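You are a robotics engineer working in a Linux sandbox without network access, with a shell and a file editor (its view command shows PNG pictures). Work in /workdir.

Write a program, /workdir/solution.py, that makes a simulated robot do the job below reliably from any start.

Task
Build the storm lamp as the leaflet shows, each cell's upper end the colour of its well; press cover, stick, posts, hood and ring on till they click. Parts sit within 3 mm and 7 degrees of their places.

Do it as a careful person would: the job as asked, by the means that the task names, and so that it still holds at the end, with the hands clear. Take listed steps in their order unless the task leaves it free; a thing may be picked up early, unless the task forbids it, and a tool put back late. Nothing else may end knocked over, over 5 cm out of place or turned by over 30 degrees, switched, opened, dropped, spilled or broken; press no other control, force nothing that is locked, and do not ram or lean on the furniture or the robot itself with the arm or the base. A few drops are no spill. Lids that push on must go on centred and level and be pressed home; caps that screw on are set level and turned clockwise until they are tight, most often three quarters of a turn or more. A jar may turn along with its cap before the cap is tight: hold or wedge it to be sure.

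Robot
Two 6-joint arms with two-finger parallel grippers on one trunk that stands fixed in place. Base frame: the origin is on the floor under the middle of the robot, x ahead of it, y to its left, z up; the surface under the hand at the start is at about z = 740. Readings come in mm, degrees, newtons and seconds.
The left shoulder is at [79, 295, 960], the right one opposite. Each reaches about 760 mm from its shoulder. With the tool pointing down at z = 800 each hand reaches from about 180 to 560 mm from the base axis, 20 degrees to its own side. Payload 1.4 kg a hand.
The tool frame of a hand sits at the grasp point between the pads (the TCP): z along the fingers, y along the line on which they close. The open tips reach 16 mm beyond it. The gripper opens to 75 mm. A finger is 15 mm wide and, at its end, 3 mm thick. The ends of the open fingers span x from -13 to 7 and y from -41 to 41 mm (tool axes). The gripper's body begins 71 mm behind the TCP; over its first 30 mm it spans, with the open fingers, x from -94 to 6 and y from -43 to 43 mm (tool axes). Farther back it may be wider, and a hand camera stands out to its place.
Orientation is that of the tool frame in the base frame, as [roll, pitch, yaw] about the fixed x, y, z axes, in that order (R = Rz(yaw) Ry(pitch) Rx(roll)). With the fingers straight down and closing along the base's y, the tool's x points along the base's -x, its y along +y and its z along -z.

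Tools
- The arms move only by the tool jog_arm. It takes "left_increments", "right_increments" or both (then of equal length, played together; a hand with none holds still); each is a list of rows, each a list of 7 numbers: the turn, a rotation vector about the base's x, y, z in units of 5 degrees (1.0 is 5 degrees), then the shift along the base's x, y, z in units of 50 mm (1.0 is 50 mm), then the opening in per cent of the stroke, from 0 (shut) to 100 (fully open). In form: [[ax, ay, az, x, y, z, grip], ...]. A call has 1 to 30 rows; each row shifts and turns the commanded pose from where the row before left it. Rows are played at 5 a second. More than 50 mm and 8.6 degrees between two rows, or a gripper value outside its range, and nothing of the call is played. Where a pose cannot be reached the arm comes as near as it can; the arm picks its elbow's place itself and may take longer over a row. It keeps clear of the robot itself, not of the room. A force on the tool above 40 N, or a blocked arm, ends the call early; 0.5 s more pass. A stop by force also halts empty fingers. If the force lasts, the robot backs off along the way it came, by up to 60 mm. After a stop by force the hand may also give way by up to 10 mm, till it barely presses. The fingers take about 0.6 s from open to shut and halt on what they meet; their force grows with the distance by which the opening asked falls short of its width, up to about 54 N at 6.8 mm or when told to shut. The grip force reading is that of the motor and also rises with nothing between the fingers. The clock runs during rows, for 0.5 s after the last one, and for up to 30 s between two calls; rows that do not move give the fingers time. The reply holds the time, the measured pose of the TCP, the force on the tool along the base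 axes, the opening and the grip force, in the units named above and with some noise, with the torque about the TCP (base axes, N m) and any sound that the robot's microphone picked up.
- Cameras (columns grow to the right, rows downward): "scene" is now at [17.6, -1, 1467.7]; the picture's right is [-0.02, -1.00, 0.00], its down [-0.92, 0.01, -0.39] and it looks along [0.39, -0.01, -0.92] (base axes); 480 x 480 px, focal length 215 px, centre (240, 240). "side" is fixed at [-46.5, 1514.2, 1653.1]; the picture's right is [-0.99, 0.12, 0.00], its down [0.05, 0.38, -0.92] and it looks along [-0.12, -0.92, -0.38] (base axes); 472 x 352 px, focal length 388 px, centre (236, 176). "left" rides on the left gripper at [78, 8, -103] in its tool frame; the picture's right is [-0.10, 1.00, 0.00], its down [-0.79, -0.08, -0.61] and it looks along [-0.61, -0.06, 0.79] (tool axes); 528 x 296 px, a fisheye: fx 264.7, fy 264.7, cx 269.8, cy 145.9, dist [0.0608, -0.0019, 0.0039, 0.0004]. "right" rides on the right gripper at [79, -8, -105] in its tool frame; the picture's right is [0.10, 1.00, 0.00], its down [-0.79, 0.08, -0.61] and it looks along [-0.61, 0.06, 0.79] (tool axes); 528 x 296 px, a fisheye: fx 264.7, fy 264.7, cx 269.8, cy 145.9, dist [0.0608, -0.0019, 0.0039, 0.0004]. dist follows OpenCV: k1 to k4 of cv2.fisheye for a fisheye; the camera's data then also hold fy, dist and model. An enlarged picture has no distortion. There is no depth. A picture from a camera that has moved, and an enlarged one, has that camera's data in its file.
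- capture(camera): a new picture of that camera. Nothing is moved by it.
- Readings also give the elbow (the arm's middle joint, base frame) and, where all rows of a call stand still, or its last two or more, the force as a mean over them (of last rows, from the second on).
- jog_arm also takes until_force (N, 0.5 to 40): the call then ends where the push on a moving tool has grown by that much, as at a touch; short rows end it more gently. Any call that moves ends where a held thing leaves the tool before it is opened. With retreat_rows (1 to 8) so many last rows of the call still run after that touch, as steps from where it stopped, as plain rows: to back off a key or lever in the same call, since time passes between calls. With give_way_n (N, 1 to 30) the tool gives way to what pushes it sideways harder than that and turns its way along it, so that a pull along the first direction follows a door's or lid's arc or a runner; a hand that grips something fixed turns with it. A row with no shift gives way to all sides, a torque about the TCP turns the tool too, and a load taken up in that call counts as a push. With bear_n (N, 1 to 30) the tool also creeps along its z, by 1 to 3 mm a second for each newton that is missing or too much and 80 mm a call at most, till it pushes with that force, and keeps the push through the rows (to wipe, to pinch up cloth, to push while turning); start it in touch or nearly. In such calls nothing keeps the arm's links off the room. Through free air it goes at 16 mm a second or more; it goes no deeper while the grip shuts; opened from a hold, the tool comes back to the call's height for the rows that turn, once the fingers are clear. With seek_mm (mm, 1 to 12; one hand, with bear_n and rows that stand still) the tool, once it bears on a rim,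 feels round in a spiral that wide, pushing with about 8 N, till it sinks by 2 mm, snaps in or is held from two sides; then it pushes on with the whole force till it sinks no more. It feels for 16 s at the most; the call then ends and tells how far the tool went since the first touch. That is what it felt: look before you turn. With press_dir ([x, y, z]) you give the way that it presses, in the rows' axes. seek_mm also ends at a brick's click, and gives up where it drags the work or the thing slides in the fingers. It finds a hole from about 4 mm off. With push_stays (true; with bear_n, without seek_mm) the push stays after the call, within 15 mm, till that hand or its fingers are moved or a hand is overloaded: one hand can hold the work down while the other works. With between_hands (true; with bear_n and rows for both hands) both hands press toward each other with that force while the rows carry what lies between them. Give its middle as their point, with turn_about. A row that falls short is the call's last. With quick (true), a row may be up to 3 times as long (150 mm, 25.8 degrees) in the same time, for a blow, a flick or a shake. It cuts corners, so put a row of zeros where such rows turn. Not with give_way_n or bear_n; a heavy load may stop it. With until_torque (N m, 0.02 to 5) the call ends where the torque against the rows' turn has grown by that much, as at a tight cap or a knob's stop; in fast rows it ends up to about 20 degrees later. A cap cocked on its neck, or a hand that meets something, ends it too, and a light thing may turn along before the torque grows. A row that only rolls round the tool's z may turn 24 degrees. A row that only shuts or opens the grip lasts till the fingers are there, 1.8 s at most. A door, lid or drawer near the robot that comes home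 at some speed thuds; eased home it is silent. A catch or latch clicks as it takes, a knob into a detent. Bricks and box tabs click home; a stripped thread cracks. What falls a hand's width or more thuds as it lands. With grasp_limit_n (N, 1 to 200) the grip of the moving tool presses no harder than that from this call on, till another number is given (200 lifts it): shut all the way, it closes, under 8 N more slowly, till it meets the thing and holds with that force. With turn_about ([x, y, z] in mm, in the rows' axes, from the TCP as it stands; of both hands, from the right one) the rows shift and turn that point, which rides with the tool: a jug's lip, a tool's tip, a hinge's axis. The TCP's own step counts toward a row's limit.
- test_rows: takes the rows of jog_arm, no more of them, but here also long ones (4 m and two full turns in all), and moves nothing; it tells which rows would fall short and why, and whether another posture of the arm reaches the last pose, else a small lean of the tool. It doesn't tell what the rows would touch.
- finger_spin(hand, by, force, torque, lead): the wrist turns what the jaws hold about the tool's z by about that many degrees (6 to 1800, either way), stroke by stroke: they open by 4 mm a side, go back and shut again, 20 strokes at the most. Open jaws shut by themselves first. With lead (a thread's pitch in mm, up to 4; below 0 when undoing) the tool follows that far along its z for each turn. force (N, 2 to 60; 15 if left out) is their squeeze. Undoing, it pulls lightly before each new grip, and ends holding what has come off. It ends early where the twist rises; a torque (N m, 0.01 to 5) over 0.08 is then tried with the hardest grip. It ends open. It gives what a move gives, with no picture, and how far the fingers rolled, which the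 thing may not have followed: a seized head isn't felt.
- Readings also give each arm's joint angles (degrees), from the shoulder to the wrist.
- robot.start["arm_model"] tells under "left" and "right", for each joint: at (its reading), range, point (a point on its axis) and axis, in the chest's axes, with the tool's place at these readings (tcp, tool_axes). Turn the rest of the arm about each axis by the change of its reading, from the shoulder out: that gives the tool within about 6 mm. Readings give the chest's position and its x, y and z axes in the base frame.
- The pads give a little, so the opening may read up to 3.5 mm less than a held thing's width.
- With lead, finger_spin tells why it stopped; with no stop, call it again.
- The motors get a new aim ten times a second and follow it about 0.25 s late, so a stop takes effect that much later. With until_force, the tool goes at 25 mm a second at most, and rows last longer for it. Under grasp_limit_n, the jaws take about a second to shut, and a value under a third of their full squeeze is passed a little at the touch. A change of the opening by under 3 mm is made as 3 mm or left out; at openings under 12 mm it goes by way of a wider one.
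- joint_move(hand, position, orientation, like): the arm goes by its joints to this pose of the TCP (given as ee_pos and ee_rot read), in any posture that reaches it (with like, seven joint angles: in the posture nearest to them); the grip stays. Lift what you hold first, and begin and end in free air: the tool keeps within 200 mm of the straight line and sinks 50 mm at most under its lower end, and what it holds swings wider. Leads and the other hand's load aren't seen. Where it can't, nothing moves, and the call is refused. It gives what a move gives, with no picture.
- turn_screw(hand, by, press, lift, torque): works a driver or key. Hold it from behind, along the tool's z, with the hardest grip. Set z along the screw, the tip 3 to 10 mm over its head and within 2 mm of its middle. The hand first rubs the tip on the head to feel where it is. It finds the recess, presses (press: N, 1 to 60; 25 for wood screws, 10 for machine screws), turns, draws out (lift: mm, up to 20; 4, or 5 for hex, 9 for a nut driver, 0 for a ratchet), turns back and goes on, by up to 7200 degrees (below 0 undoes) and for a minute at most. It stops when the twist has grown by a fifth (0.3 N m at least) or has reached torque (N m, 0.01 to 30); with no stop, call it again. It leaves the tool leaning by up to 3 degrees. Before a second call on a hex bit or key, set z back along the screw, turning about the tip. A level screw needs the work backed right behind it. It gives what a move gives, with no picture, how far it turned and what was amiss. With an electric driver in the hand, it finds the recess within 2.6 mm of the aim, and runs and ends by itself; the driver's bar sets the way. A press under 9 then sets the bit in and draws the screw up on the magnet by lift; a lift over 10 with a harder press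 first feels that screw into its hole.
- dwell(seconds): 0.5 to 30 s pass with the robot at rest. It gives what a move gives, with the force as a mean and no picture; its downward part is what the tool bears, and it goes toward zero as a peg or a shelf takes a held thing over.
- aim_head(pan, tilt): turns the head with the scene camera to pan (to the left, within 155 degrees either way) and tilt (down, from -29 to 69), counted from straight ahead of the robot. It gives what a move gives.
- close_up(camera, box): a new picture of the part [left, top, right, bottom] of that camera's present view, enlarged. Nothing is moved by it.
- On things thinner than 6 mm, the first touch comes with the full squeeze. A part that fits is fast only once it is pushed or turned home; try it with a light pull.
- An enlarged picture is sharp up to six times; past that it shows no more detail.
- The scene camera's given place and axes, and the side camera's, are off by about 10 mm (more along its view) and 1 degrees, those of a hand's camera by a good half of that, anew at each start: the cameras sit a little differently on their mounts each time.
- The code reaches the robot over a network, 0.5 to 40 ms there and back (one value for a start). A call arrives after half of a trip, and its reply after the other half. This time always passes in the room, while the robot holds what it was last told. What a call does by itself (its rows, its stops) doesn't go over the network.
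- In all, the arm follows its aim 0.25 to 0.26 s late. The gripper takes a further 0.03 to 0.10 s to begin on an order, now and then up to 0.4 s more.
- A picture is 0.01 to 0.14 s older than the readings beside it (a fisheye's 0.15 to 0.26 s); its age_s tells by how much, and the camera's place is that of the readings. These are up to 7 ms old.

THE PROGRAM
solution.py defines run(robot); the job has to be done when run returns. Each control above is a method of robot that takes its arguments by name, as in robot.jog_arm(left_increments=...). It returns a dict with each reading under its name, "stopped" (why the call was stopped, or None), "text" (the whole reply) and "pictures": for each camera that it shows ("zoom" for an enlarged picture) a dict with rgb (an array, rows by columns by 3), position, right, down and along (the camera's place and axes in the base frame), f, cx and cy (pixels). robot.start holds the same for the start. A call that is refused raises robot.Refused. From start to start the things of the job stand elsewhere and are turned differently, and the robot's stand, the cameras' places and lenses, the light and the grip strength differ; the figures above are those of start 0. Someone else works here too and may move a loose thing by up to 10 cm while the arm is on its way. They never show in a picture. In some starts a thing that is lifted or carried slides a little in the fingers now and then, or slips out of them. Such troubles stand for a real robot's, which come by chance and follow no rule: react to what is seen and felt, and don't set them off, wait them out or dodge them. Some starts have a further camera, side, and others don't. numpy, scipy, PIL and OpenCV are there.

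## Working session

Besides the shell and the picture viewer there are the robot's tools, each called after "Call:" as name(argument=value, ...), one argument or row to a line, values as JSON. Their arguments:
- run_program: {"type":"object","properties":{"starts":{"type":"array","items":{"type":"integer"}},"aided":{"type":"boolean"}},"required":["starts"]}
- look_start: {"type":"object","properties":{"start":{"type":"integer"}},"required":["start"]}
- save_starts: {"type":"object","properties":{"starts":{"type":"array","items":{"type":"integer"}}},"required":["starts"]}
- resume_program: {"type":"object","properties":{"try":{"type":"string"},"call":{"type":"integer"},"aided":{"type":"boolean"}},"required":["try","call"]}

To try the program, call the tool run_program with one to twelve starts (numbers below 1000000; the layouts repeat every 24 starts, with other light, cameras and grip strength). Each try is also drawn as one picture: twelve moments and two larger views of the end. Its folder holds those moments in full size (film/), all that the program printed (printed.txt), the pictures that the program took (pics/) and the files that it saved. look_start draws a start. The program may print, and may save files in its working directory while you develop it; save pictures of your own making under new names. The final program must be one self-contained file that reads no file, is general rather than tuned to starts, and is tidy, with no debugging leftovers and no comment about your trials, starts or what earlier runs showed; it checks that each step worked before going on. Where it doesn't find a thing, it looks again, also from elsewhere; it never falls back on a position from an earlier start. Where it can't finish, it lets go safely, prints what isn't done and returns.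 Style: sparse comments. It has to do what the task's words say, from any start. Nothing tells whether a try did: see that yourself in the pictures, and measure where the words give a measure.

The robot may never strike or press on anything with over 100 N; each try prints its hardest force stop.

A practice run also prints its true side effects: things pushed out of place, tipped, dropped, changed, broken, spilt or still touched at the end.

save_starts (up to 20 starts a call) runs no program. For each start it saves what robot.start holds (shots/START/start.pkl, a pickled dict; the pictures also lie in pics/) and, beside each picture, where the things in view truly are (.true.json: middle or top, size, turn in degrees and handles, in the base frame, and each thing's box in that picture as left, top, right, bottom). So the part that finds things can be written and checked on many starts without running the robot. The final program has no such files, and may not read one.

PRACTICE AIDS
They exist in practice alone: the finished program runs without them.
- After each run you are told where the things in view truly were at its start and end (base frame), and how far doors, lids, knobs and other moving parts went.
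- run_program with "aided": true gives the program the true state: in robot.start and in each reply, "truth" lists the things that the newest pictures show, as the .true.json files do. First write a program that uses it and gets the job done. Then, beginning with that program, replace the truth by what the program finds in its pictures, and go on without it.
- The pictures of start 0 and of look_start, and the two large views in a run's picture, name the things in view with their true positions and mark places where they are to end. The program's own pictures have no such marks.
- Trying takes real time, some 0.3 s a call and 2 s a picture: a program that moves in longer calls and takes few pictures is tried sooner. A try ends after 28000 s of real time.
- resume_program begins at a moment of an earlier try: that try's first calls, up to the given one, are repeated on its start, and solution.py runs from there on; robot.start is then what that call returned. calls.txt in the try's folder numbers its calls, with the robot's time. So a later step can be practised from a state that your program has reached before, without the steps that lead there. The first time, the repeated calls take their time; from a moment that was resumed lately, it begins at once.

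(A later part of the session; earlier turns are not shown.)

```bash
cd /workdir; cat src/f_arm.py
```

```text
# ---------------------------------------------------------------- arms

JOINTS = [0, 1, 3, 4, 5, 6]
SQUARE = np.array([0.0, 0, 90, 90, 90, 0])
AXES = np.eye(3)[[2, 1, 1, 1, 0, 2]]
STIFFNESS = np.radians([80, 80, 80, 10, 10, 10])
FLEX = np.array([0, 0.05, -0.02, 0.43, 1.2, 0])
PLAY = np.array([0.17, 0.08, 0.03, 0.05, 0.09, 0.08])
SCATTER = np.array([0.12, 0.16, 0.17, 0.14, 0.12, 0.13])
DRIFT = 0.13
STROKE, TIP = 75.0, 14.0


def links(axes, points, angles):
    """How each link of a chain has moved when its joints have turned by these angles."""
    K = np.cross(np.eye(3), axes[:, None])
    a = np.radians(angles)[..., None, None]
    M = np.zeros(a.shape[:-2] + (4, 4))
    M[..., :3, :3] = np.eye(3) + np.sin(a) * K + (1 - np.cos(a)) * (K @ K)
    M[..., :3, 3] = points - (M[..., :3, :3] @ points[..., None])[..., 0]
    M[..., 3, 3] = 1
    for j in range(1, 6):
        M[..., j, :, :] = M[..., j - 1, :, :] @ M[..., j, :, :]
    return M


class Chain:
    """Kinematics from the shoulder; angles count from the posture with all axes square."""

    def __init__(self, start, side):
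        model = start["arm_model"][side]
        axes, points = unit(np.array(model["axis"])[JOINTS]), np.array(model["point"])[JOINTS]
        M = links(axes, points, SQUARE - np.array(model["at"])[JOINTS])
        self.signs = np.sign(np.einsum("jab,jb,ja->j", M[:, :3, :3], axes, AXES))
        self.low, self.high = np.sort((np.array(model["range"])[JOINTS].T - SQUARE) * self.signs, axis=0)
        self.shoulder = pose(p=points[0] + start["chest position"])
        self.points = np.array([apply(T, p) for T, p in zip(M, points)]) - points[0]
        self.points[4] = self.points[5] = self.points[5, 0], 0, self.points[4, 2]
        self.tool = pose(hand_axes(0), apply(M[5], model["tcp"]) - points[0])

    def pose(self, q):
        return links(AXES, self.points, q)[..., 5, :, :] @ self.tool

    def axes(self, q):
        M = links(AXES, self.points, q)
        return ((M[..., :3, :3] @ AXES[..., None])[..., 0],
                (M[..., :3, :3] @ self.points[..., None])[..., 0] + M[..., :3, 3], M[..., 5, :, :] @ self.tool)

    def rates(self, q, point=(0, 0, 0)):
        """Shift of a point of the tool, and the tool's turn, for a degree of each joint."""
        axes, points, T = self.axes(q)
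        return np.vstack([np.radians(np.cross(axes, apply(T, point) - points)).T, axes.T])

    def weight(self, q):
        """The torque of the arm's own weight on each joint."""
        axes, P, T = self.axes(q)
        P = np.moveaxis(P, -2, 0)
        loads = ((1, 12, (P[1] + P[2]) / 2), (2, 10, (P[2] + P[3]) / 2), (3, 7, P[4]),
                 (5, 8, (T @ [-30, 0, -100, 1])[..., :3]))
        return sum((np.arange(6) <= last) * (np.cross(np.moveaxis(centre - P, 0, -2), -force * UP) * axes).sum(-1)
                   for last, force, centre in loads) / 1000

    def angles(self, T):
        """Joint angles for tool poses; not a number where a pose is too far."""
        M = T @ inv(self.tool)
        wrist = M[..., :3, :3] @ self.points[4] + M[..., :3, 3]
        heading = np.arctan2(wrist[..., 1], wrist[..., 0])
        c, s = np.cos(heading)[..., None], np.sin(heading)[..., None]
        row0, row1 = c * M[..., 0, :3] + s * M[..., 1, :3], c * M[..., 1, :3] - s * M[..., 0, :3]
        pitch = np.arctan2(row0[..., 2], M[..., 2, 2])
        flat = self.points[:, 0] + 1j * self.points[:, 2]
        upper, fore, last = np.diff(flat[1:5])
        aim = np.hypot(wrist[..., 0], wrist[..., 1]) + 1j * wrist[..., 2] - flat[1] - last * np.exp(-1j * pitch)
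        with np.errstate(invalid="ignore"):
            bend = np.arccos((abs(aim) ** 2 - abs(upper) ** 2 - abs(fore) ** 2) / (2 * abs(upper) * abs(fore)))
            elbow = np.angle(fore / upper) + bend
            lift = np.angle((upper + fore * np.exp(-1j * elbow)) / aim)
        return np.degrees(np.stack([heading, lift, elbow, pitch - lift - elbow,
                                    -np.arcsin(np.clip(row1[..., 2], -1, 1)),
                                    np.arctan2(row1[..., 0], row1[..., 1])], -1))

    def slack(self, q):
        """Degrees to the nearest joint limit, or to the stretched elbow."""
        low = np.maximum(self.low, [-110, -90, -52, -135, -75, -180])
        return np.nan_to_num(np.minimum(q - low, self.high - q), nan=-99).min(-1)


class Arm(Body):
    """The true tool frame of one arm, and the driving of it against its friction."""

    def __init__(self, world, robot, side):
        self.robot, self.side, self.chain = robot, side, Chain(robot.start, side)
        stand = Body(world, "stand", None, nudge(self.chain.shoulder, [4, 0, -1, 0, -0.8, 0]), (7, 4, 3, 0.3, 0.3, 0.5))
        super().__init__(world, "hand", stand, np.eye(4), (1, 0.4, 0.4, 1.8, 2, 2) + (DRIFT,) * 6)
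        self.error = np.array([0, 0, 0.5] + [0.0] * 9)
        self.q, self.play, self.learnt = None, np.zeros(6), np.zeros((2, 6))
        self.unsure = variance([1] * 3 + [0.1] * 15)
        self.read(robot.start)
        self.command, self.opening, self.snaps = self.read_pose, STROKE, 0
        self.load, self.span = None, 0
        self.mount = inv(self.read_pose) @ Picture(robot.start["pictures"][side]).read
        self.camera = Body(world, "camera", self, self.mount, (3.5, 3.5, 7, 0.6, 0.6, 0.6))

    def correct(self, d):
        self.error += d
        q = self.q + self.bias(self.q) + self.play
        self.T, J = self.chain.pose(q), self.chain.rates(q)
        self.rates = np.tile(np.vstack([self.T[:3, :3].T @ J[:3], self.T[:3, :3].T @ J[3:]]), 2)

    def bias(self, q):
        return self.error[:6] + self.error[6:] + FLEX * self.chain.weight(q)

    def read(self, reply, path=()):
        side, chain = self.side, self.chain
        self.read_pose = pose(Rotation.from_euler("xyz", reply[side + "_ee_rot"], degrees=True).as_matrix(),
                              reply[side + "_ee_pos"])
        self.width = reply[side + "_width"]
        self.force = np.array(reply.get(side + "_mean force", reply[side + "_contact_force"]))
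        q = (np.array(reply[side + "_joint angles"])[JOINTS] - SQUARE) * chain.signs
        q += np.linalg.pinv(chain.rates(q)[:3]) @ (self.read_pose - chain.shoulder @ chain.pose(q))[:3, 3]
        self.follow(q, path)

    def follow(self, q, path=()):
        """The joints have gone along a path to the readings q: take up their play and drift."""
        steps = np.diff([q if self.q is None else self.q, *path, q], axis=0)
        for d in steps:
            self.play = np.clip(self.play - d, -PLAY, PLAY)
        moved, P = np.abs(steps).sum(0), self.world.P
        keep, cols = np.exp(-moved / 15), np.arange(6, 12) + self.cols.start
        P[cols] *= keep[:, None]
        P[:, cols] *= keep
        P[cols, cols] += DRIFT ** 2 * (1 - keep ** 2) + 0.04 ** 2 * np.minimum(1, moved / 0.3)
        self.error[6:] *= keep
        self.q = q
        self.correct(0)

    def posture(self, T):
        """The joint readings at which the tool truly has these poses."""
        q = self.chain.angles(inv(self.parent.T) @ T)
        return q - self.bias(q) - self.play

    def pose_at(self, q):
        return self.parent.T @ self.chain.pose(q + self.bias(q) + self.play)

    def lag(self, q, way):
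        """How far the command must lead joints that move this way (0: that are to rest)."""
        weight = self.chain.weight(q)
        friction = [0.53, 0.39, 0.34, 0.72, 0.8, 0.79] + np.abs(weight) * [0, 0.12, 0.125, 0.3, 0.2, 0.2]
        sag = [0, -0.07, -0.1, 0.12, 0, 0] + weight * [0, -0.01, -0.02, -0.23, -0.97, -0.3]
        return sag + self.learnt[0] + way * (friction + self.learnt[1])

    def rows(self, commands):
        """The rows that take the commanded pose through these joint commands."""
        rows, last = [], self.command
        for T in self.chain.shoulder @ self.chain.pose(np.array(commands)):
            shift, spin = T[:3, 3] - last[:3, 3], turn_of(T[:3, :3] @ last[:3, :3].T)
            n = int(max(norm(shift) / 48, norm(spin) / 8.3)) + 1
            rows += [[*map(float, spin / n / 5), *map(float, shift / n / 50), self.opening / STROKE * 100]] * n
            last = T
        return rows, last

    def commands(self, path, push=None):
        steps = np.diff([self.q, *path], axis=0)
        ways = np.sign(steps) * (np.abs(steps).sum(0) > 0.06)
        commands = np.array(path) + self.lag(np.array(path), ways)
        if push:
            force, point = push
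            torque = np.degrees(self.chain.rates(path[-1], point)[:3].T @ force) / 1000
            commands += np.linspace(0, 1, len(path) + 1)[1:, None] * torque / STIFFNESS
        return commands, ways[-1]

    def allowed(self, path):
        """Whether the robot's own check lets the arm take this path."""
        commands = self.commands(path)[0]
        rows = self.rows(commands[::-1][::len(path) // 24 + 1][::-1])[0]
        return "every row" in self.robot.test_rows(**{self.side + "_increments": rows[:30]})["text"]

    def jog(self, rows, path=(), **options):
        """Play rows; returns the reply's text, and whether all of them were played."""
        text = ""
        for i in range(0, len(rows), 30):
            reply = self.robot.jog_arm(**{self.side + "_increments": rows[i:i + 30]}, **options)
            text += reply["text"]
            whole = not reply["stopped"] and "out of reach" not in reply["text"]
            if not whole:
                break
        self.read(reply, path if whole else ())
        self.snaps += "snap" in text
        if not whole:
            self.command = self.read_pose
            self.unsure[:6, :6] += variance([3, 3, 3, 0.8, 0.8, 0.8])
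        if self.load is not None and self.opening == 0 and self.width < self.span / 2 - 1:
            part, self.load = self.load, None
            part.attach(None)
            raise Astray(part)
        return text, whole

    def drive(self, path, push=None, learn=True):
        """Follow a path of joint readings, at its end with a force on a point of the tool."""
        commands, way = self.commands(path, push)
        ease = [] if push else [path[-1] + self.lag(path[-1], 0)]
        rows, self.command = self.rows([*commands, *[commands[-1]] * 3, *ease])
        text, whole = self.jog(rows, path)
        if not whole and not push:
            raise Trouble("the %s arm was stopped" % self.side)
        if learn and not push and way.any():
            self.learn(np.clip(path[-1] - self.q, -0.7, 0.7), way)
        return text

    def learn(self, short, way):
        """Correct the commanded pose, the sag and the friction by how far the joints have fallen short."""
        H = np.hstack([np.linalg.pinv(self.chain.rates(self.q)), np.eye(6), np.diag(way)])[way != 0]
        P = self.unsure + variance([0.12] * 3 + [0.005] * 3 + [0.02] * 6 + [0.005] * 6)
        gain = P @ H.T @ np.linalg.inv(H @ P @ H.T + 0.04 * np.eye(len(H)))
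        d, self.unsure = gain @ short[way != 0], P - gain @ H @ P
        self.command = pose(turn(-d[3:6]) @ self.command[:3, :3], self.command[:3, 3] - d[:3])
        self.learnt = self.learnt * [[0.99], [1]] + d[6:].reshape(2, 6)

    def relax(self):
        self.drive([self.q] * 2, learn=False)

    def straight(self, T, pace=6):
        """The path of a straight move of the tool to T, at pace mm a row."""
        here = self.place()
        d = gap(here, T)
        n = int(max(norm(d[:3]) / pace, norm(d[3:]) / 4)) + 2
        path = self.posture(np.array([nudge(here, d * (k + 1) / n) for k in range(n)]))
        if self.chain.slack(path).min() < min(1, self.chain.slack(self.q) - 0.5):
            raise Trouble("out of the %s arm's reach" % self.side)
        return path

    def move(self, T, pace=6, **options):
        return self.drive(self.straight(T, pace), **options)

    def trim(self, T, point, slack, tries=5):
        """Bring a point of the tool onto its place at T by the fewest joints; slack per axis in mm and degrees."""
        for attempt in range(tries + 1):
            here = self.place()
            miss = np.r_[apply(T, point) - apply(here, point), turn_of(T[:3, :3] @ here[:3, :3].T)] / slack
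            if norm(miss) < 1 or attempt == tries:
                return attempt
            J, options = self.chain.rates(self.q, point) / np.array(slack)[:, None], []
            for use in itertools.product((0, 1), repeat=6):
                A = J * use
                d = np.linalg.solve(A.T @ A + 0.02 * np.eye(6), A.T @ miss)
                if any(use) and (np.abs(d) > 0.07).sum() == sum(use):
                    options.append((norm(miss - A @ d) ** 2 + ((A * SCATTER) ** 2).sum(), d))
            if not options:
                return attempt
            d = min(options, key=lambda option: option[0])[1]
            d += (self.play + np.sign(d) * PLAY) * (d != 0)
            self.drive([self.q + d / 2, self.q + d])

    def grip(self, opening, force=200):
        self.opening = min(opening, STROKE)
        self.jog([[0] * 6 + [self.opening / STROKE * 100]] * (7 if opening == 0 else 4), grasp_limit_n=force)
```

```bash
cd /workdir; cat src/c_parts.py; cat devlib.py; cat dev_solution.py
```

```text
# ---------------------------------------------------------------- the parts (mm, z from the foot)

POST_X, WELL_XY, HOOP = 39.5, 18.5, 42.5
WELLS = [(WELL_XY, WELL_XY), (-WELL_XY, WELL_XY), (-WELL_XY, -WELL_XY), (WELL_XY, -WELL_XY)]
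# The board's holes: x, y, radius and the height of the floor.
HOLES = ([(x, y, 14, 5) for x in (-100, -35) for y in (-40, 40)]
         + [(35, -40, 5.5, 9), (35, 40, 5.5, 9), (100, -40, 5.5, 9), (100, 40, 8.5, 6)])


def box(xs, ys, zs):
    return list(itertools.product(xs, ys, zs))


KEY = "K", box((-7.5, 7.5), (-43, -47.5), (12, 30)) + box((-4, 4), (-43, -47.5), (34,))
ARROW = "K", [(x, y, z) for x, y in ((0, -44), (6, -34), (-6, -34)) for z in (39, 40.1)]


def base_shape(colours):
    body = (0, 0, "Y", 46, 0, "Y", 46, 25.6, "Y", 42.8, 25.6, "Y", 42.8, 32.1, "Y", 41.4, 33.7, "Y", 0, 33.7)
    rims = [(x, y, (16, 33.75, colour, 13.6, 33.75, "-", 0, 33.75)) for (x, y), colour in zip(WELLS, colours)]
    return Shape([(0, 0, body)] + rims, [KEY])


def cell_shape(top):
    foot, low, high, dot = ("K", 9, 39, 3.6) if top == "R" else ("R", 11, 41, 6.1)
    return Shape([(0, 0, (0, 0, foot, 12, 0, foot, 13, 1, foot, 13, low, "B", 13, high, top,
                          13, 49, top, 12, 50, top, dot, 50, "W", 0, 50))])


def cover_shape():
    body = (0, 0, "Y", 46, 0, "Y", 46, 39, "Y", 45, 40, "Y", 32.6, 40, "Y", 32.6, 47, "Y", 30.8, 47, "Y", 29.6, 46,
            "Y", 29.6, 40, "Y", 11.9, 40, "K", 11.9, 60, "K", 6.6, 60, "K", 5.1, 58.5, "K.", 5.1, 45)
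    socket = (6.4, 40, "K", 6.4, 50, "K", 4.5, 50, "K", 3.4, 48.8, "K.", 3.4, 40)
    return Shape([(0, 0, body), (POST_X, 0, socket), (-POST_X, 0, socket)], [ARROW])


def stick_shape():
    bands = [v for i in range(4) for v in ("-", 8, 30 + 9 * i, "Y", 8, 34.2 + 9 * i)]
    return Shape([(0, 0, (0, 0, "-", 4, 0, "-", 5, 1, "-", 5, 12, "-", 8, 12, *bands,
                          "-", 8, 68, "W", 6, 70, "W", 0, 70))])


def hood_shape():
    body = (0, 0, "Y", 48, 0, "Y", 48, 5, "Y", 47, 6, "Y", 31, 6, "Y", 19, 16.2, "Y", 19, 32, "Y",
            6.6, 32, "Y", 5.1, 30.5, "-.", 5.1, 20)
    eye = (7.45, 6.05, "K", 3.4, 6.05, "-", 0, 6.05)
    return Shape([(0, 0, body), (POST_X, 0, eye), (-POST_X, 0, eye)])


def board_shape():
    holes = [(x, y, (r, 18.05, "-", 0, 18.05)) for x, y, r, _ in HOLES]
    return Shape(holes, [("Y", box((-130, 130), (-70, 70), (0, 18)))])


@functools.lru_cache
def hand_shape(width, whole):
    """The fingers in the tool's frame; whole, also the rest of the gripper."""
    cuts = ((14, 7, -4.7, 3), (-5, 4.5, -24.4, 7.3), (-42, 6, -55.4, 20.5), (-58, 6, -90, 25))[:4 if whole else 3]
    half = width / 2 - 0.4
    blocks = [("K", [corner for z, near, far, thick in pair
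                     for corner in box((near, far), (s * (half + (16 - z) / 20), s * (half + thick)), (z,))])
              for s in (1, -1) for pair in zip(cuts, cuts[1:])]
    if whole:
        return Shape([(-44, 0, (0, -200, "K", 30, -200, "K", 30, -101))],
                     blocks + [("K", box((-94, 6), (-45, 45), (-101, -66)))])
    shape = Shape([], blocks, plain=True)
    shape.lines = [line for line in shape.lines if line[0][2] != line[1][2] or line[0][2] > 0]
    return shape


SHAPES = {
    "robot": Shape([], [("-", box((-250, 153), (-400, 400), (830, 895)))]),
    "board": board_shape(),
    "base": base_shape("RKRK"),
    "cover": cover_shape(),
    "hood": hood_shape(),
    "stick": stick_shape(),
    "red cell": cell_shape("R"),
    "black cell": cell_shape("K"),
    "reflector": Shape([(0, 0, (0, 0, "-", 24.5, 0, "-", 25.4, 3, "-", 15.9, 14, "-", 15.9, 26, "-",
                                12.5, 26, "-.", 12.5, 0))]),
    "globe": Shape([(0, 0, (26.5, 1, "-", 28.9, 1, "-", 28.9, 88.6, "W", 26.5, 88.6, "-.", 26.5, 1))]),
    "post": Shape([(0, 0, (0, 0, "-", 3.3, 0, "-", 3.3, 9, "-", 5, 9, "-", 5, 89, "-", 3.3, 89, "-",
                           3.3, 97, "-", 2.3, 98, "W", 0, 98))]),
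    "ring": Shape([(0, 0, (0, 0, "K", 4, 0, "K", 5, 1, "K", 5, 11.8, "K", 10, 11.8, "K", 10, 24.1, "K", 0, 24.1))],
                  hoop=(HOOP, 18.85, 2.9)),
}

CELLS = ("red cell", "black cell")
COUNTS = {"board": 1, "base": 1, "cover": 1, "hood": 1, "globe": 1, "reflector": 1, "ring": 1,
          "red cell": 2, "black cell": 2}
MARKS = {"base": (Shape([], [KEY]), 90), "cover": (Shape([], [ARROW]), 180)}

# Parts on their side: the tilt, the height of the middle, the width at the grip and its place along the part.
SIDES = {"red cell": (90, 13, 26, 13), "black cell": (90, 13, 26, 13), "stick": (90, 8, 16, 26),
         "post": (90, 5, 10, 47), "globe": (90, 28.5, 57, 30), "ring": (100.6, 8.6, 20, 17.5)}
LYING = {kind: pose(turn([tilt, 0, 0]), height * UP) @ pose(p=-SHAPES[kind].middle)
         for kind, (tilt, height, *_) in SIDES.items()}

# Rough bulk for keeping clear: x, y, half length, half width, radius, from z, to z.
BULK = {
    "board": [(0, 0, 129, 69, 1, 0, 18)],
    "base": [(0, 0, 0, 0, 46, 0, 33.4)],
    "cover": [(0, 0, 0, 0, 46, 0, 40), (0, 0, 0, 0, 12, 40, 60), (0, 0, 0, 0, 32.6, 40, 42),
              (POST_X, 0, 0, 0, 6.5, 40, 50), (-POST_X, 0, 0, 0, 6.5, 40, 50)],
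    "hood": [(0, 0, 0, 0, 48, 0, 6), (0, 0, 0, 0, 19, 6, 32)],
    "stick": [(0, 0, 0, 0, 8, 0, 70)],
    "red cell": [(0, 0, 0, 0, 13, 0, 50)],
    "black cell": [(0, 0, 0, 0, 13, 0, 50)],
    "reflector": [(0, 0, 0, 0, 25, 0, 8), (0, 0, 0, 0, 16, 8, 26)],
    "globe": [(0, 0, 0, 0, 28.5, 0, 89)],
    "post": [(0, 0, 0, 0, 5, 0, 98)],
    "ring": [(0, 0, 0, 0, 10, 0, 24), (0, 0, 19, 0, 3, 24, 64.5)],
}

# Width at the grip, height of the fingertips on the part, squeeze (N).
GRIPS = {"cover": (24, 44, 200), "hood": (38, 18, 200), "stick": (16, 50, 200),
         "red cell": (26, 35, 200), "black cell": (26, 35, 200), "reflector": (31.5, 16, 20), "globe": (57, 72, 20),
         "post": (10, 80, 200), "ring": (44, 35, 200)}

# What takes each part and the height of its seat on that. Then heights over the seat: where
# the part enters, where it comes to rest unpressed, and from where it comes straight down.
SEATS = {
    "red cell": ("base", 6, 27.7, 0, 45),
    "black cell": ("base", 6, 27.7, 0, 45),
    "cover": ("base", 25.7, 8, 2.5, 46),
    "stick": ("cover", 49, 11, 7.5, 28),
    "reflector": ("cover", 40, 20, 0, 94),
    "globe": ("cover", 40.5, 6.5, 0, 95),
    "post": ("cover", 41, 9, 4, 28),
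    "hood": ("cover", 130.3, 8.7, 4.5, 24),
    "ring": ("hood", 20, 12, 8, 28),
}
CLICKS = ("cover", "stick", "post", "hood", "ring")
TOPPLES = ("stick", "post", "ring")
KEYED = ("base", "cover", "hood", "ring")
BROAD = ("base", "cover", "globe", "hood")


def lies(kind, T):
    return kind in SIDES and tilt_of(T) > 55
# development harness: logging, overlays, truth, checkpoints
from lib import *
class Link:
    def __init__(s,robot,n=0): s.r=robot; s.start=robot.start; s.n=n; s.truth={}; s.Refused=robot.Refused; s.keep(robot.start)
    def keep(s,r):
        if r.get('truth'):
            new=r['truth']['things'] if isinstance(r['truth'],dict) else r['truth']; names={t['name'] for t in new}
            s.things=[t for t in s.__dict__.get('things',[]) if t['name'] not in names]+list(new)
            for t in (r['truth']['things'] if isinstance(r['truth'],dict) else r['truth']):
                if t['name'] in NAMES and 8<t['tilt'] and t['centre'][2]<800 and not (t['name']=='carrying ring' and t['centre'][2]<750):
                    key=(t['name'],round(t['tilt']/10),round(t['centre'][0]/20),round(t['centre'][1]/20))
                    if key not in s.truth: s.truth[key]=1; print(s.n,'TRUTH',t['name'],t['centre'],t['tilt'],file=LOG)
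    def __getattr__(s,k):
        if k.startswith('_') or k in('r','last','things'): raise AttributeError(k)
        def f(**kw):
            s.n+=1; r=getattr(s.r,k)(**kw); s.keep(r)
            if k=='test_rows' and 'every row' not in r['text']: print('   ',s.n,'TEST',r['text'][:600],file=LOG)
            if k=='jog_arm' and fmt(r['text']) not in('','heard: snap') and not (r['stopped'] or 'out of reach' in r['text']): print('   ',s.n,'TEXT',fmt(r['text'])[:300],file=LOG)
            if k=='jog_arm' and (r['stopped'] or 'out of reach' in r['text']): print(s.n,'STOP',fmt(r['text'])[:500],file=LOG)
            return r
        return f
    def __getstate__(s): return {'n':s.n}
LOG=open('log.txt','a',buffering=1)
def fmt(w):
    if isinstance(w,str) and '\n' in w: return ' | '.join(l[:110] for l in w.split('\n') if not l.startswith(('left','right','chest','head','time','stops so')) or 'reach' in l)
    return '%.2f'%w if isinstance(w,float) else str(np.round(w,1)) if isinstance(w,np.ndarray) else str(w)
KEEP=True; FURNISH=True
class Dev:
    def say(s,*w): print(s.robot.n,*map(fmt,w),file=LOG)
    def mind(s,body,camera,sight,info): sight.surprise=body.surprise(camera,sight.T,info)
    def note(s,pic,body,shape,T,sight):
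        print('   ',s.robot.n,pic.arm.side[0],body.kind,'score %.2f n %d sur %.0f'%(sight.score,sight.count,getattr(sight,'surprise',-1)),gap(T,sight.T).round(1),file=LOG)
        os.makedirs('ov',exist_ok=True)
        pic.im=draw(pic,[(shape,sight.T)],1,s.scenery(pic.arm.camera,body),getattr(pic,'im',None),9,(255,0,255) if sight.score>.2 else (0,0,255))
        Image.fromarray(pic.im).save('ov/%04d.jpg'%s.robot.n,quality=88)
        if KEEP:
            os.makedirs('fits',exist_ok=True); c=pic.arm.camera
            pic.fits={**getattr(pic,'fits',{}),(body.kind,body.cols.start):(T,sight.T,sight.score)}
            data=dict(png=cv2.imencode('.png',pic.rgb)[1],f=pic.f,dist=pic.dist,cx=pic.centre[0]+.5,cy=pic.centre[1]+.5,right=pic.read[:3,0],down=pic.read[:3,1],along=pic.read[:3,2],position=pic.read[:3,3])
            pickle.dump(dict(data=data,side=pic.arm.side,fits=pic.fits,parts={(p.kind,p.cols.start):p.place(c) for p in s.parts},hands=[(round(a.width),a.place(c)) for a in s.arms],cam=c.place()),open('fits/%04d.pkl'%s.robot.n,'wb'))
    def mark(s,name):
        pickle.dump(s,open('ck_%s_%d.pkl'%(name,s.robot.n),'wb')); s.say('=====',name,'t=%.0f'%time.process_time())
    def versus(s,*parts):
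        for p in parts:
            c=[T for n,T,_ in getattr(s.robot,'last',[]) if n==p.kind]
            if c:
                T=min(c,key=lambda T:norm(T[:3,3]-p.place()[:3,3])); s.say('TRUE',p.kind,T[:3,3],yaw_of(T),'est-true',p.place()[:3,3]-T[:3,3])
def resume(robot,file):
    J=pickle.load(open('/workdir/runs/'+file,'rb')); J.robot.__init__(robot,J.robot.n)
    if not hasattr(J,'reached'): J.reached=[]; J.leaflet=J.get('board')[0].T[1,3]-155
    for a in J.arms: a.unsure=getattr(a,'unsure',variance([3]*3+[.1]*15))
    for p in J.parts: p.shape=SHAPES[p.kind] if p.kind!='base' else p.shape
    return J

class J(Dev,Builder): pass
def go(robot,ck=None):
    if isinstance(ck,list):
        ck=min(ck,key=lambda c:sum(norm(a.read_pose[:3,3]-robot.start[a.side+'_ee_pos']) for a in pickle.load(open('/workdir/runs/'+c,'rb')).arms)); print(ck)
    j=resume(robot,ck) if ck else J(Link(robot))
    if ck and j.area is not None and FURNISH: j.furnish()
    if ck and not hasattr(j,'astray'): j.astray=[]; j.attempt=0
    try:
        if not ck: j.prepare()
        j.build(); print('DONE',j.robot.n)
    except Trouble as e: print('FAILED',j.robot.n,e)
    j.withdraw()
    print('troubles:',[l.strip()[:70] for l in open('log.txt') if 'TROUBLE' in l][:6])

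def record():
    drive=Arm.drive; F=open('moves.pkl','ab')
    def d(s,path,push=None,learn=True):
        q0,L=s.q.copy(),s.learnt.copy(); c,way=s.commands(path,push); t=drive(s,path,push,learn)
        pickle.dump(dict(n=s.robot.n,side=s.side,q0=q0,path=np.array(path),cmd=c,way=way,q=s.q.copy(),learnt=L,push=push,learn=learn,load=s.load and s.load.kind,force=s.force,command=s.command,read=s.read_pose),F); F.flush()
        return t
    Arm.drive=d
def inject(kinds,seed=0):
    drive=Arm.drive; rng=np.random.default_rng(seed); kinds=list(kinds)
    def d(s,path,push=None,learn=True):
        if s.load is not None and s.load.kind in kinds and not push and len(path)>7 and np.abs(path[-1]-s.q).max()>12:
            kinds.remove(s.load.kind); k=max(2,int(len(path)*rng.uniform(.15,.75))); drive(s,path[:k],None,False)
            print(s.robot.n,'INJECT drop',s.load.kind,s.load.place()[:3,3].round(),file=LOG); s.grip(s.span+12); s.grip(0)
        return drive(s,path,push,learn)
    Arm.drive=d

def truth_near(j,part):
    name={'red cell':'lamp cell','black cell':'lamp cell'}.get(part.kind) or [k for k,v in NAMES.items() if v==part.kind][0]
    return [(t['centre'],t['tilt']) for t in getattr(j.robot,'things',[]) if t['name']==name]
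def stress(robot,kinds,seed):
    j=J(Link(robot)); rng=np.random.default_rng(seed); j.persist(j.survey,'survey'); j.chart(); j.mark('s0'); res=[]
    def take(part):
        part.seat=None; ways=j.takes(part,part.place())
        if not ways: raise Astray(part) if j.attempt%3==1 else Trouble('no grasp')
        _,arm,G=ways[0]; j.say('take',part.kind,ways[0][0],tilt_of(part.place())); j.pick(arm,part,G); return True
    for kind in kinds:
        part=j.get(kind)[rng.integers(len(j.get(kind)))]; j.astray=[]
        try:
            j.persist(lambda:take(part),'first take'); arm=part.parent
            j.park(j.other(arm))
            for _ in range(60):
                G=j.root.place()@at(*rng.normal(0,15,2),{'red cell':51,'black cell':51,'cover':72}.get(kind,100),rng.uniform(0,360))
                goal=arm.posture(G@inv(part.T)) if not part.sideways else arm.posture(at(*(G[:3,3]-part.place()[:3,3]))@arm.place())
                path=j.plan_travel(arm,goal) if j.elbow_room(arm,goal)>5 else None
                if path is not None: break
            else: path=arm.straight(lifted(arm.place(),20))
            k=int(len(path)*rng.uniform(.1,1)); rows=arm.rows(arm.commands(path)[0][:k+3])[0]; arm.command=arm.rows(arm.commands(path)[0][:k+3])[1]
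            rows=[r[:6]+[0 if i<len(rows)-3 else min(100,(arm.span+14)/.75)] for i,r in enumerate(rows)]
            arm.load=None; arm.opening=min(75,arm.span+14); arm.jog(rows,path[:k+3]); arm.relax(); part.attach(None); n0=j.robot.n
            j.say('DROP',kind,part.place()[:3,3]); j.mark('drop'); j.astray=[part]; j.attempt=1
            try: j.recover(); found='found'
            except Trouble as e: found='LOST'
            mid=apply(part.place(),part.shape.middle); tr=min(truth_near(j,part),key=lambda t:norm(mid-t[0]),default=None)
            r='%s %s %d calls est %s tilt %.0f true %s'%(kind,found,j.robot.n-n0,mid.round(),tilt_of(part.place()),tr if found=='found' else truth_near(j,part))
            if found=='found':
                j.astray=[]
                def again():
                    if part.parent is None: take(part)
                    if part.kind in TOPPLES and not part.sideways: part.parent.grip(40); part.parent.load=None; j.parts.remove(part); return True
                    j.put_back(part.parent); return True
                try: j.persist(again,'again'); r+=' | ok (%d)'%j.attempt
                except Trouble as e: r+=' | '+str(e)
            else: j.parts.remove(part)
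        except Trouble as e: r='%s: %s'%(kind,e)
        j.say('RESULT',r); print(r)
        for arm in j.arms:
            if arm.load is not None: arm.grip(60); j.parts.remove(arm.load); arm.load=None

def shifts(plan,seed):
    """falsify the belief: plan = {step: what}, what in 'lamp','board','part'"""
    rng=np.random.default_rng(seed); plan=dict(plan); fit,put_in=J.fit,J.put_in
    def move(j,group,main,spin):
        others=[pc for p in j.parts if p not in group and p.parent not in j.arms and not any(p.parent is g or (p.parent and p.parent.parent is g) for g in group) for pc in bulk(p)]
        sides=ConvexHull(j.area).equations
        for k in range(4000):
            a,r=rng.uniform(0,6.3),rng.uniform(max(12,70-k/40),100); c=main.place()[:3,3]
            M=at(c[0]+r*np.cos(a),c[1]+r*np.sin(a),0,rng.uniform(-spin,spin))@at(-c[0],-c[1])
            B=part_balls(main.kind,M@main.place()) if main.kind!='board' else np.c_[apply(M@main.place(),box(range(-130,131,26),(-70,0,70),(9,))),np.zeros(33)]
            if (distances(B[:,:3],others)-B[:,3]).min()>4 and (B[:,:2]@sides[:,:2].T+sides[:,2]).max()<15: break
        else: return j.say('INJECT none')
        for p in group:
            if p.parent is None: p.T=M@p.T
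        j.say('INJECT shift',main.kind,main.place()[:3,3]-c,yaw_of(M))
    def f(j,part,seats):
        what=plan.get(12-len(j.todo))
        if what=='board':
            del plan[12-len(j.todo)]; move(j,[p for p in j.parts if p.parent is None and j.over_board(p.T[:3,3])],j.get('board')[0],12)
        if what=='part' and not j.over_board(part.place()[:3,3]):
            del plan[12-len(j.todo)]; move(j,[part],part,60)
        return fit(j,part,seats)
    def g(j,arm):
        if plan.get(12-len(j.todo))=='lamp':
            del plan[12-len(j.todo)]; move(j,[j.root],j.root,40)
        return put_in(j,arm)
    J.fit,J.put_in=f,g
import sys; sys.path.insert(0,'/workdir')
from devlib import *
def run(robot): go(robot)
```

```bash
cd /workdir; ls runs | tail -15; d=$(ls -d runs/043*67); ls $d; sed -n '745,860p' $d/calls.txt | cut -c1-220
```

```text
041_start7
042_start19
042_start2
043_start62
043_start63
043_start64
043_start65
043_start66
043_start67
043_start68
043_start69
043_start70
043_start71
043_start72
043_start73
calls.txt
film
film.png
pics
printed.txt
solution.py
745 1183.7 s jog_arm
746 1188.0 s jog_arm
747 1188.5 s test_rows
748 1195.1 s jog_arm
749 1197.0 s jog_arm
750 1197.1 s test_rows
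751 1203.7 s jog_arm
752 1204.8 s jog_arm
753 1204.8 s close_up
754 1205.1 s close_up
755 1205.4 s close_up
756 1208.0 s jog_arm
757 1208.0 s close_up
758 1208.2 s close_up
759 1211.0 s jog_arm
760 1211.0 s close_up
761 1211.3 s close_up
762 1213.3 s jog_arm
763 1215.0 s jog_arm
764 1216.7 s jog_arm
765 1218.9 s jog_arm
766 1218.9 s close_up
767 1219.3 s close_up
768 1221.0 s jog_arm
769 1225.2 s jog_arm
770 1225.2 s close_up
771 1225.5 s close_up
772 1225.8 s test_rows
773 1231.6 s jog_arm
774 1231.9 s test_rows
775 1238.4 s jog_arm
776 1240.3 s jog_arm
777 1242.1 s jog_arm
778 1242.1 s close_up
779 1242.4 s close_up
780 1244.5 s jog_arm
781 1246.2 s jog_arm
782 1249.0 s jog_arm
783 1249.0 s close_up
784 1249.2 s close_up
785 1251.2 s jog_arm
786 1253.3 s jog_arm
787 1255.1 s jog_arm
788 1256.8 s jog_arm
789 1259.0 s jog_arm
790 1261.0 s jog_arm
791 1263.9 s jog_arm
792 1264.0 s close_up
793 1264.6 s close_up
794 1265.3 s test_rows
795 1270.4 s jog_arm
796 1273.6 s jog_arm
797 1273.6 s test_rows
798 1278.8 s jog_arm
```

```bash
cd /workdir; cat src/g_room.py; cat ed.py; cat lg.py; cat st.py
```

```text
# ---------------------------------------------------------------- keeping clear

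# Balls that cover a finger (z, thickness, the x of each), the gripper and the links (link, x, z, radius).
FINGER = ((12.5, 3.2, (5.5, 1, -3.8)), (7, 4.5, (4.2, -2.5, -9.5)), (1, 6, (2.5, -6, -15)), (-8, 8.5, (1, -11, -22)),
          (-18, 12, (0, -15, -29)), (-30, 16, (-2, -20, -38)), (-45, 22, (-4, -28, -52)),
          (-60, 26, (-6, -32, -58, -80)))
GRIPPER = ([(x, y, -86, 22) for x in (-12, -44, -76) for y in (-28, 0, 28)] + [(-44, 0, z, 34) for z in (-120, -160)]
           + [(87, 0, -113, 28), (50, 0, -125, 16), (15, 0, -128, 16)])
LINKS = ([(1, 20, z, 48) for z in (120, 180, 240, 305)] + [(2, x, 365, 46) for x in (60, 110, 160, 210, 265)]
         + [(3, 305, 335, 34), (3, 333, 291, 40), (4, 265, 310, 34)])
# Balls round a hand that the robot itself keeps off its body.
GUARD = np.array([(x, s * y, z, r) for s in (1, -1) for x, y, z, r in (
    (5, 41, 10, 16), (-14, 20, -9, 39), (8, 53, -31, 14), (1, 52, -58, 26), (-51, 49, -81, 31), (-92, 61, -61, 17),
    (-44, 0, -140, 43), (72, 10, -107, 28), (107, 13, -127, 9))])


def hidden_by_robot(eyes, points):
    """Whether the robot's plate is in the line from each eye to each point."""
    return eyes[..., 0] + (points - eyes)[..., 0] * np.clip((895 - eyes[..., 2]) / (points - eyes)[..., 2], 0, 1) < 160


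def prism(T, x, y, length, width, radius, low, high):
    return inv(T @ at(x, y, (low + high) / 2)), np.array([length, width, (high - low) / 2]), radius


def bulk(body, T=None):
    return [prism(body.place() if T is None else T, *piece) for piece in BULK[body.kind]]


def distances(points, prisms):
    """From each point to the nearest prism."""
    best = np.full(points.shape[:-1], 200.0)
    for T, half, radius in prisms:
        d = np.abs(points @ T[:3, :3].T + T[:3, 3]) - half
        flat = np.hypot(np.maximum(d[..., 0], 0), np.maximum(d[..., 1], 0))
        flat += np.minimum(np.maximum(d[..., 0], d[..., 1]), 0) - radius
        best = np.minimum(best, np.hypot(np.maximum(flat, 0), np.maximum(d[..., 2], 0))
                          + np.minimum(np.maximum(flat, d[..., 2]), 0))
    return best


def hand_balls(opening):
    fingers = [(x, s * (opening + thick) / 2, z, thick / 2) for z, thick, xs in FINGER for x in xs for s in (1, -1)]
    return np.array(fingers + GRIPPER)


def part_balls(kind, T):
    balls = []
    for x, y, length, _, radius, low, high in BULK[kind]:
        r = min(radius, 5, (high - low) / 2)
        around = np.arange(0, 2 * np.pi, 2 * np.pi / max(1, int(radius / 3) * (radius > r) + 3 * (radius > r)))
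        balls += [(x + dx + (radius - r) * np.cos(a), y + (radius - r) * np.sin(a), z, r)
                  for z in np.linspace(low + r, high - r, int((high - low) / 22) + 2)
                  for a in around for dx in {-length, length}]
    balls = np.array(balls)
    return np.c_[apply(T, balls[:, :3]), balls[:, 3]]


def arm_balls(arm, q, held=None):
    """Centres in the room, and radii, of the balls that cover an arm in these postures."""
    if held is None:
        held = hand_balls(max(arm.width, arm.opening))
        if arm.load is not None:
            held = np.vstack([held, part_balls(arm.load.kind, arm.load.T)])
    M = arm.parent.T @ links(AXES, arm.chain.points, q + arm.error[:6])
    tool = M[..., 5, :, :] @ arm.chain.tool
    hand = np.swapaxes(tool[..., :3, :] @ np.c_[held[:, :3], np.ones(len(held))].T, -1, -2)
    rest = np.stack([(M[..., link, :3, :] @ [x, 0, z, 1]) for link, x, z, _ in LINKS], -2)
    return np.concatenate([hand, rest], -2), np.r_[held[:, 3], [ball[3] for ball in LINKS]]


def apart(balls, others, least=4):
    """Room between two arms; the robot itself keeps all but their fingers well apart."""
    (A, a), (B, b) = balls, others
    A, a, B, b = A[..., a > least, :], a[a > least], B[b > least], b[b > least]
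    d = np.sqrt(np.maximum((A ** 2).sum(-1)[..., None] + (B ** 2).sum(-1) - 2 * A @ B.T, 0))
    return (d - (a + 8 * (a > 15))[:, None] - b - 8 * (b > 15)).min((-1, -2))


def even_path(chain, corners, pace):
    """Postures along straight joint moves, about pace mm apart, closer at the ends; and the length."""
    fine = np.vstack([np.linspace(a, b, 12)[:-1] for a, b in zip(corners, corners[1:])] + [corners[-1]])
    steps = np.maximum(np.linalg.norm(np.diff(chain.pose(fine)[:, :3, 3], axis=0), axis=1),
                       6 * np.abs(np.diff(fine, axis=0)).max(1))
    s = np.r_[0, np.cumsum(steps + 1e-6)]
    t = np.linspace(0, 1, int(1.3 * s[-1] / pace) + 4)
    t = (t - 0.6 * np.sin(2 * np.pi * t) / (2 * np.pi)) * s[-1]
    return np.stack([np.interp(t, s, joint) for joint in fine.T], 1), s[-1]


class Room:
    """The arms, the parts and the furniture, and safe ways between them."""

    def __init__(self, robot):
        self.robot, self.world = robot, World()
        self.arms = [Arm(self.world, robot, side) for side in ("left", "right")]
        self.parts, self.attempt = [], 0
        self.area, self.reached, self.leaflet = None, [], None
        self.furnish()
        self.random = np.random.default_rng(0)

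    def other(self, arm):
        return self.arms[arm is self.arms[0]]

    def furnish(self, reached=()):
        """The table, the robot and the unseen room round it; the leaflets behind the parts; whatever is beside them."""
        self.furniture = [prism(at(), 500, 0, 1500, 1500, 0, TABLE - 200, TABLE),
                          prism(at(), -50, 0, 200, 400, 0, 830, 893),
                          prism(at(), 10, 0, 0, 0, 45, 893, 1500),
                          prism(at(), -630, 0, 500, 1500, 0, 0, 2000)]
        self.furniture += [prism(at(), -370, y, 500, 500, 0, 0, 2000) for y in (910, -910)]
        if self.area is None:
            self.furniture += [prism(at(), 500, 0, 1500, 1500, 0, TABLE, TABLE + 140),
                               prism(at(), 650, 0, 200, 1500, 0, TABLE, 1020)]
            return
        self.reached += list(reached)
        bounds = np.vstack([self.area, *(points - [16, 0] for points in self.reached)])
        (_, right), (far, left) = bounds.min(0), bounds.max(0)
        foot = at(far + 18, self.leaflet, TABLE)
        self.furniture += [prism(foot @ pose(turn([0, 30, 0])), 50, 0, 50, 250, 0, 0, 315)]
        self.furniture += [prism(foot @ pose(turn([0, 6, 0])), 112, y, 100, 400, 0, 0, 274) for y in (585, -585)]
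        self.furniture += [prism(at(z=TABLE), 400, y, 400, 200, 0, 0, 85) for y in (left + 235, right - 235)]

    def get(self, *kinds):
        return [part for part in self.parts if part.kind in kinds]

    def obstacles(self, *skip):
        return self.furniture + [piece for part in self.parts if part not in skip and part.parent not in self.arms
                                 for piece in bulk(part)]

    def clearance(self, arm, q, obstacles, held=None):
        """Room to the obstacles, and to the margin that the robot keeps between a hand and its own body."""
        centres, radii = arm_balls(arm, q, held)
        T = arm.chain.shoulder @ arm.chain.pose(q)
        guard = GUARD[:, :3] @ np.swapaxes(T[..., :3, :3], -1, -2) + T[..., None, :3, 3]
        body = [prism(arm.chain.shoulder, 0, 0, 0, 0, 50, 0, 120), prism(at(), -50, 0, 200, 400, 0, 798, 854)]
        return np.minimum((distances(centres, obstacles) - radii).min(-1),
                          (distances(guard, body) - GUARD[:, 3]).min(-1) - 8)

    def elbow_room(self, arm, q, held=None):
        other = self.other(arm)
        return apart(arm_balls(arm, q, held), arm_balls(other, other.q))

    def raised(self, arm, q, height):
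        """A posture that holds the tool higher, leaning and drawn in where it must be."""
        T = arm.pose_at(q)
        out = turn([0, 0, q[0]])
        for lean, back in ((0, 0), (10, 10), (20, 20), (30, 30), (45, 40), (60, 50)):
            high = arm.posture(pose(turn(-lean * out[:, 1]) @ T[:3, :3], T[:3, 3] + height * UP - back * out[:, 0]))
            if arm.chain.slack(high) > 5:
                return high
        return q

    def routes(self, arm, goal):
        heights = (0, 35, 70, 110, 160)
        ups, downs = ([q] + [self.raised(arm, q, h) for h in heights[1:]] for q in (arm.q, goal))
        ways = [[arm.q, up, down, goal] for up in ups for down in downs]
        yield from sorted(ways, key=lambda way: even_path(arm.chain, way, 100)[1])
        for count in range(300):
            up, down = (side[self.random.integers(4)] for side in (ups, downs))
            vias = up + (down - up) * np.sort(self.random.random(1 + count % 2))[:, None]
            vias += self.random.normal([0, -12, -5, -10, 0, 0], [18, 15, 15, 20, 12, 20], vias.shape)
            if arm.chain.slack(vias).min() > 5:
                yield [arm.q, up, *vias, down, goal]

    def level_routes(self, arm, goal):
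        """Ways that keep a carried part level and low: straight or round something, rising at once or late."""
        A, B = arm.place() @ arm.load.T, arm.pose_at(goal) @ arm.load.T
        a, b, spin = A[:3, 3], B[:3, 3], turn_of(B @ inv(A))
        along, far = unit(b - a)[:2], norm((b - a)[:2])
        heights = {round(z) for z in (a[2], b[2], *(min(a[2], b[2]) + np.array([12, 28, 50])))}
        for z, aside, late in itertools.product(heights, (0, 35, -35, 70, -70, 110, -110), (0, 95)):
            if far > 1.2 * (abs(aside) + late) and (not late or z < b[2] - 10):
                top, end = max(z, b[2]), b[:2] - late * unit(along)
                middle = (a[:2] + end) / 2 + aside * unit(along)[::-1] * [1, -1]
                corners = np.array([a, [*a[:2], z], [*middle, z], [*end, z], [*end, top], [*b[:2], top], b])
                points = np.vstack([np.linspace(p, q, int(norm(q - p) / 30) + 2)[1:]
                                    for p, q in zip(corners, corners[1:])])
                gone = np.cumsum(np.linalg.norm(np.diff([a, *points], axis=0) * [1, 1, 0.2], axis=1) + 1e-3)
                poses = np.array([pose(turn(spin * s) @ A[:3, :3], p) for p, s in zip(points, gone / gone[-1])])
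                q = arm.posture(poses @ inv(arm.load.T))
                if arm.chain.slack(q).min() > 3 and np.abs(np.diff([arm.q, *q], axis=0)).max() < 60:
                    yield [arm.q, *q[:-1], goal]

    def plan_travel(self, arm, goal):
        """A clear path with room to spare: with a load low and slow, else over the tops of loose parts."""
        if arm.chain.slack(goal) < 0:
            return None
        obstacles, found, loaded = self.obstacles(), [], arm.load is not None
        level = list(self.level_routes(arm, goal)) if loaded else []
        for count, corners in enumerate(itertools.chain(level, self.routes(arm, goal)), -len(level)):
            path, length = even_path(arm.chain, corners, 12)
            centres, radii = arm_balls(arm, path)
            room = np.minimum(self.clearance(arm, path, obstacles), self.elbow_room(arm, path))
            low = (centres[..., 2] - radii).min(-1) - TABLE

            def lack(have, most, rate, axes):
                ends = [have[end] + rate * np.linalg.norm((centres - centres[end])[:, 0, :axes], axis=1)
                        for end in (0, -1)]
                return max(0, (np.minimum(most, np.minimum(*ends)) - have).max() - 2)

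            if lack(room, 9, 0.1, 3) == 0:
                risk = 40 * lack(room, 22, 0.3, 3) + (0 if loaded else 10 * lack(low, 95, 0.8, 2))
                found.append((length * (low.mean() / 40 + (count >= 0) if loaded else 1) + risk, count, corners))
                if count >= 0 and risk < 30 or count > 30 and len(found) > 5:
                    break
        for _, _, corners in sorted(found)[:4]:
            path = even_path(arm.chain, corners, 16 if loaded else 36)[0][1:]
            if arm.allowed(path):
                return path

    def travel(self, arm, goal, *later):
        """Take an arm to a posture, first parking the other one if it is in the way there or later."""
        if arm.chain.slack(np.array([goal, *later])).min() < 0:
            raise Trouble("out of the %s arm's reach" % arm.side)
        needed = np.array([goal, *later, *(np.linspace(arm.q, goal, 8) if arm.load else ())])
        path = self.plan_travel(arm, goal) if self.elbow_room(arm, needed).min() > (30 if arm.load else 5) else None
        if path is None:
            self.park(self.other(arm))
            path = self.plan_travel(arm, goal)
        if path is None:
            raise Trouble("no clear way for the %s arm" % arm.side)
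        arm.drive(path)

    def park(self, arm):
        """Take an arm to its own side, if need be after the other one."""
        for one in (arm, self.other(arm), arm):
            out = np.sign(one.parent.T[1, 3])
            paths = (self.plan_travel(one, np.array([out * heading, 0, -8, -20, 0, 0])) for heading in (10, -10, 30))
            path = next((path for path in paths if path is not None), None)
            if path is not None:
                one.drive(path)
                if one is arm:
                    return
        raise Trouble("the %s arm cannot get out of the way" % arm.side)
def sub(f,a,b,n=1):
    f='/workdir/src/'+f if '/' not in f else f
    s=open(f).read(); assert s.count(a)==n,(f,a,s.count(a)); open(f,'w').write(s.replace(a,b))
def cut(f,a,b,new):
    f='/workdir/src/'+f
    s=open(f).read(); i=s.index(a); j=s.index(b,i) if b else len(s); open(f,'w').write(s[:i]+new+s[j:])
import sys,re
d,a,b=sys.argv[1],int(sys.argv[2]),int(sys.argv[3]); fits=len(sys.argv)>4
for l in open('/workdir/runs/%s/log.txt'%d):
    m=re.match(r'(\s*)(\d+) ',l)
    if m and a<=int(m.group(2))<=b and (fits and re.search(sys.argv[4],l) or not m.group(1)): print(re.sub(r'\s+',' ',l).strip().replace('np.float64','')[:150])
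# per step: calls, stuck events, troubles
import sys,re,glob
for d in sorted(sum([glob.glob('/workdir/runs/%s'%a) for a in sys.argv[1:]],[])):
    o=[]; last=0; cur='survey'; ev=''; n=0
    for l in open(d+'/log.txt'):
        m=re.match(r'(\d+) (.*)',l)
        if not m: continue
        n,t=int(m.group(1)),m.group(2)
        if t.startswith('====='): o.append('%s:%d%s'%(cur,n-last,ev)); last=n; cur=t.split()[1]; ev=''
        elif t.startswith('stuck'): ev+='s'
        elif t.startswith('TROUBLE'): ev+='T'
        elif t.startswith('STOP'): ev+='!'
        elif t.startswith('left at') : ev+='.' 
    print(d.split('/')[-1],' '.join(o),'%s:%d%s'%(cur,n-last,ev))
```

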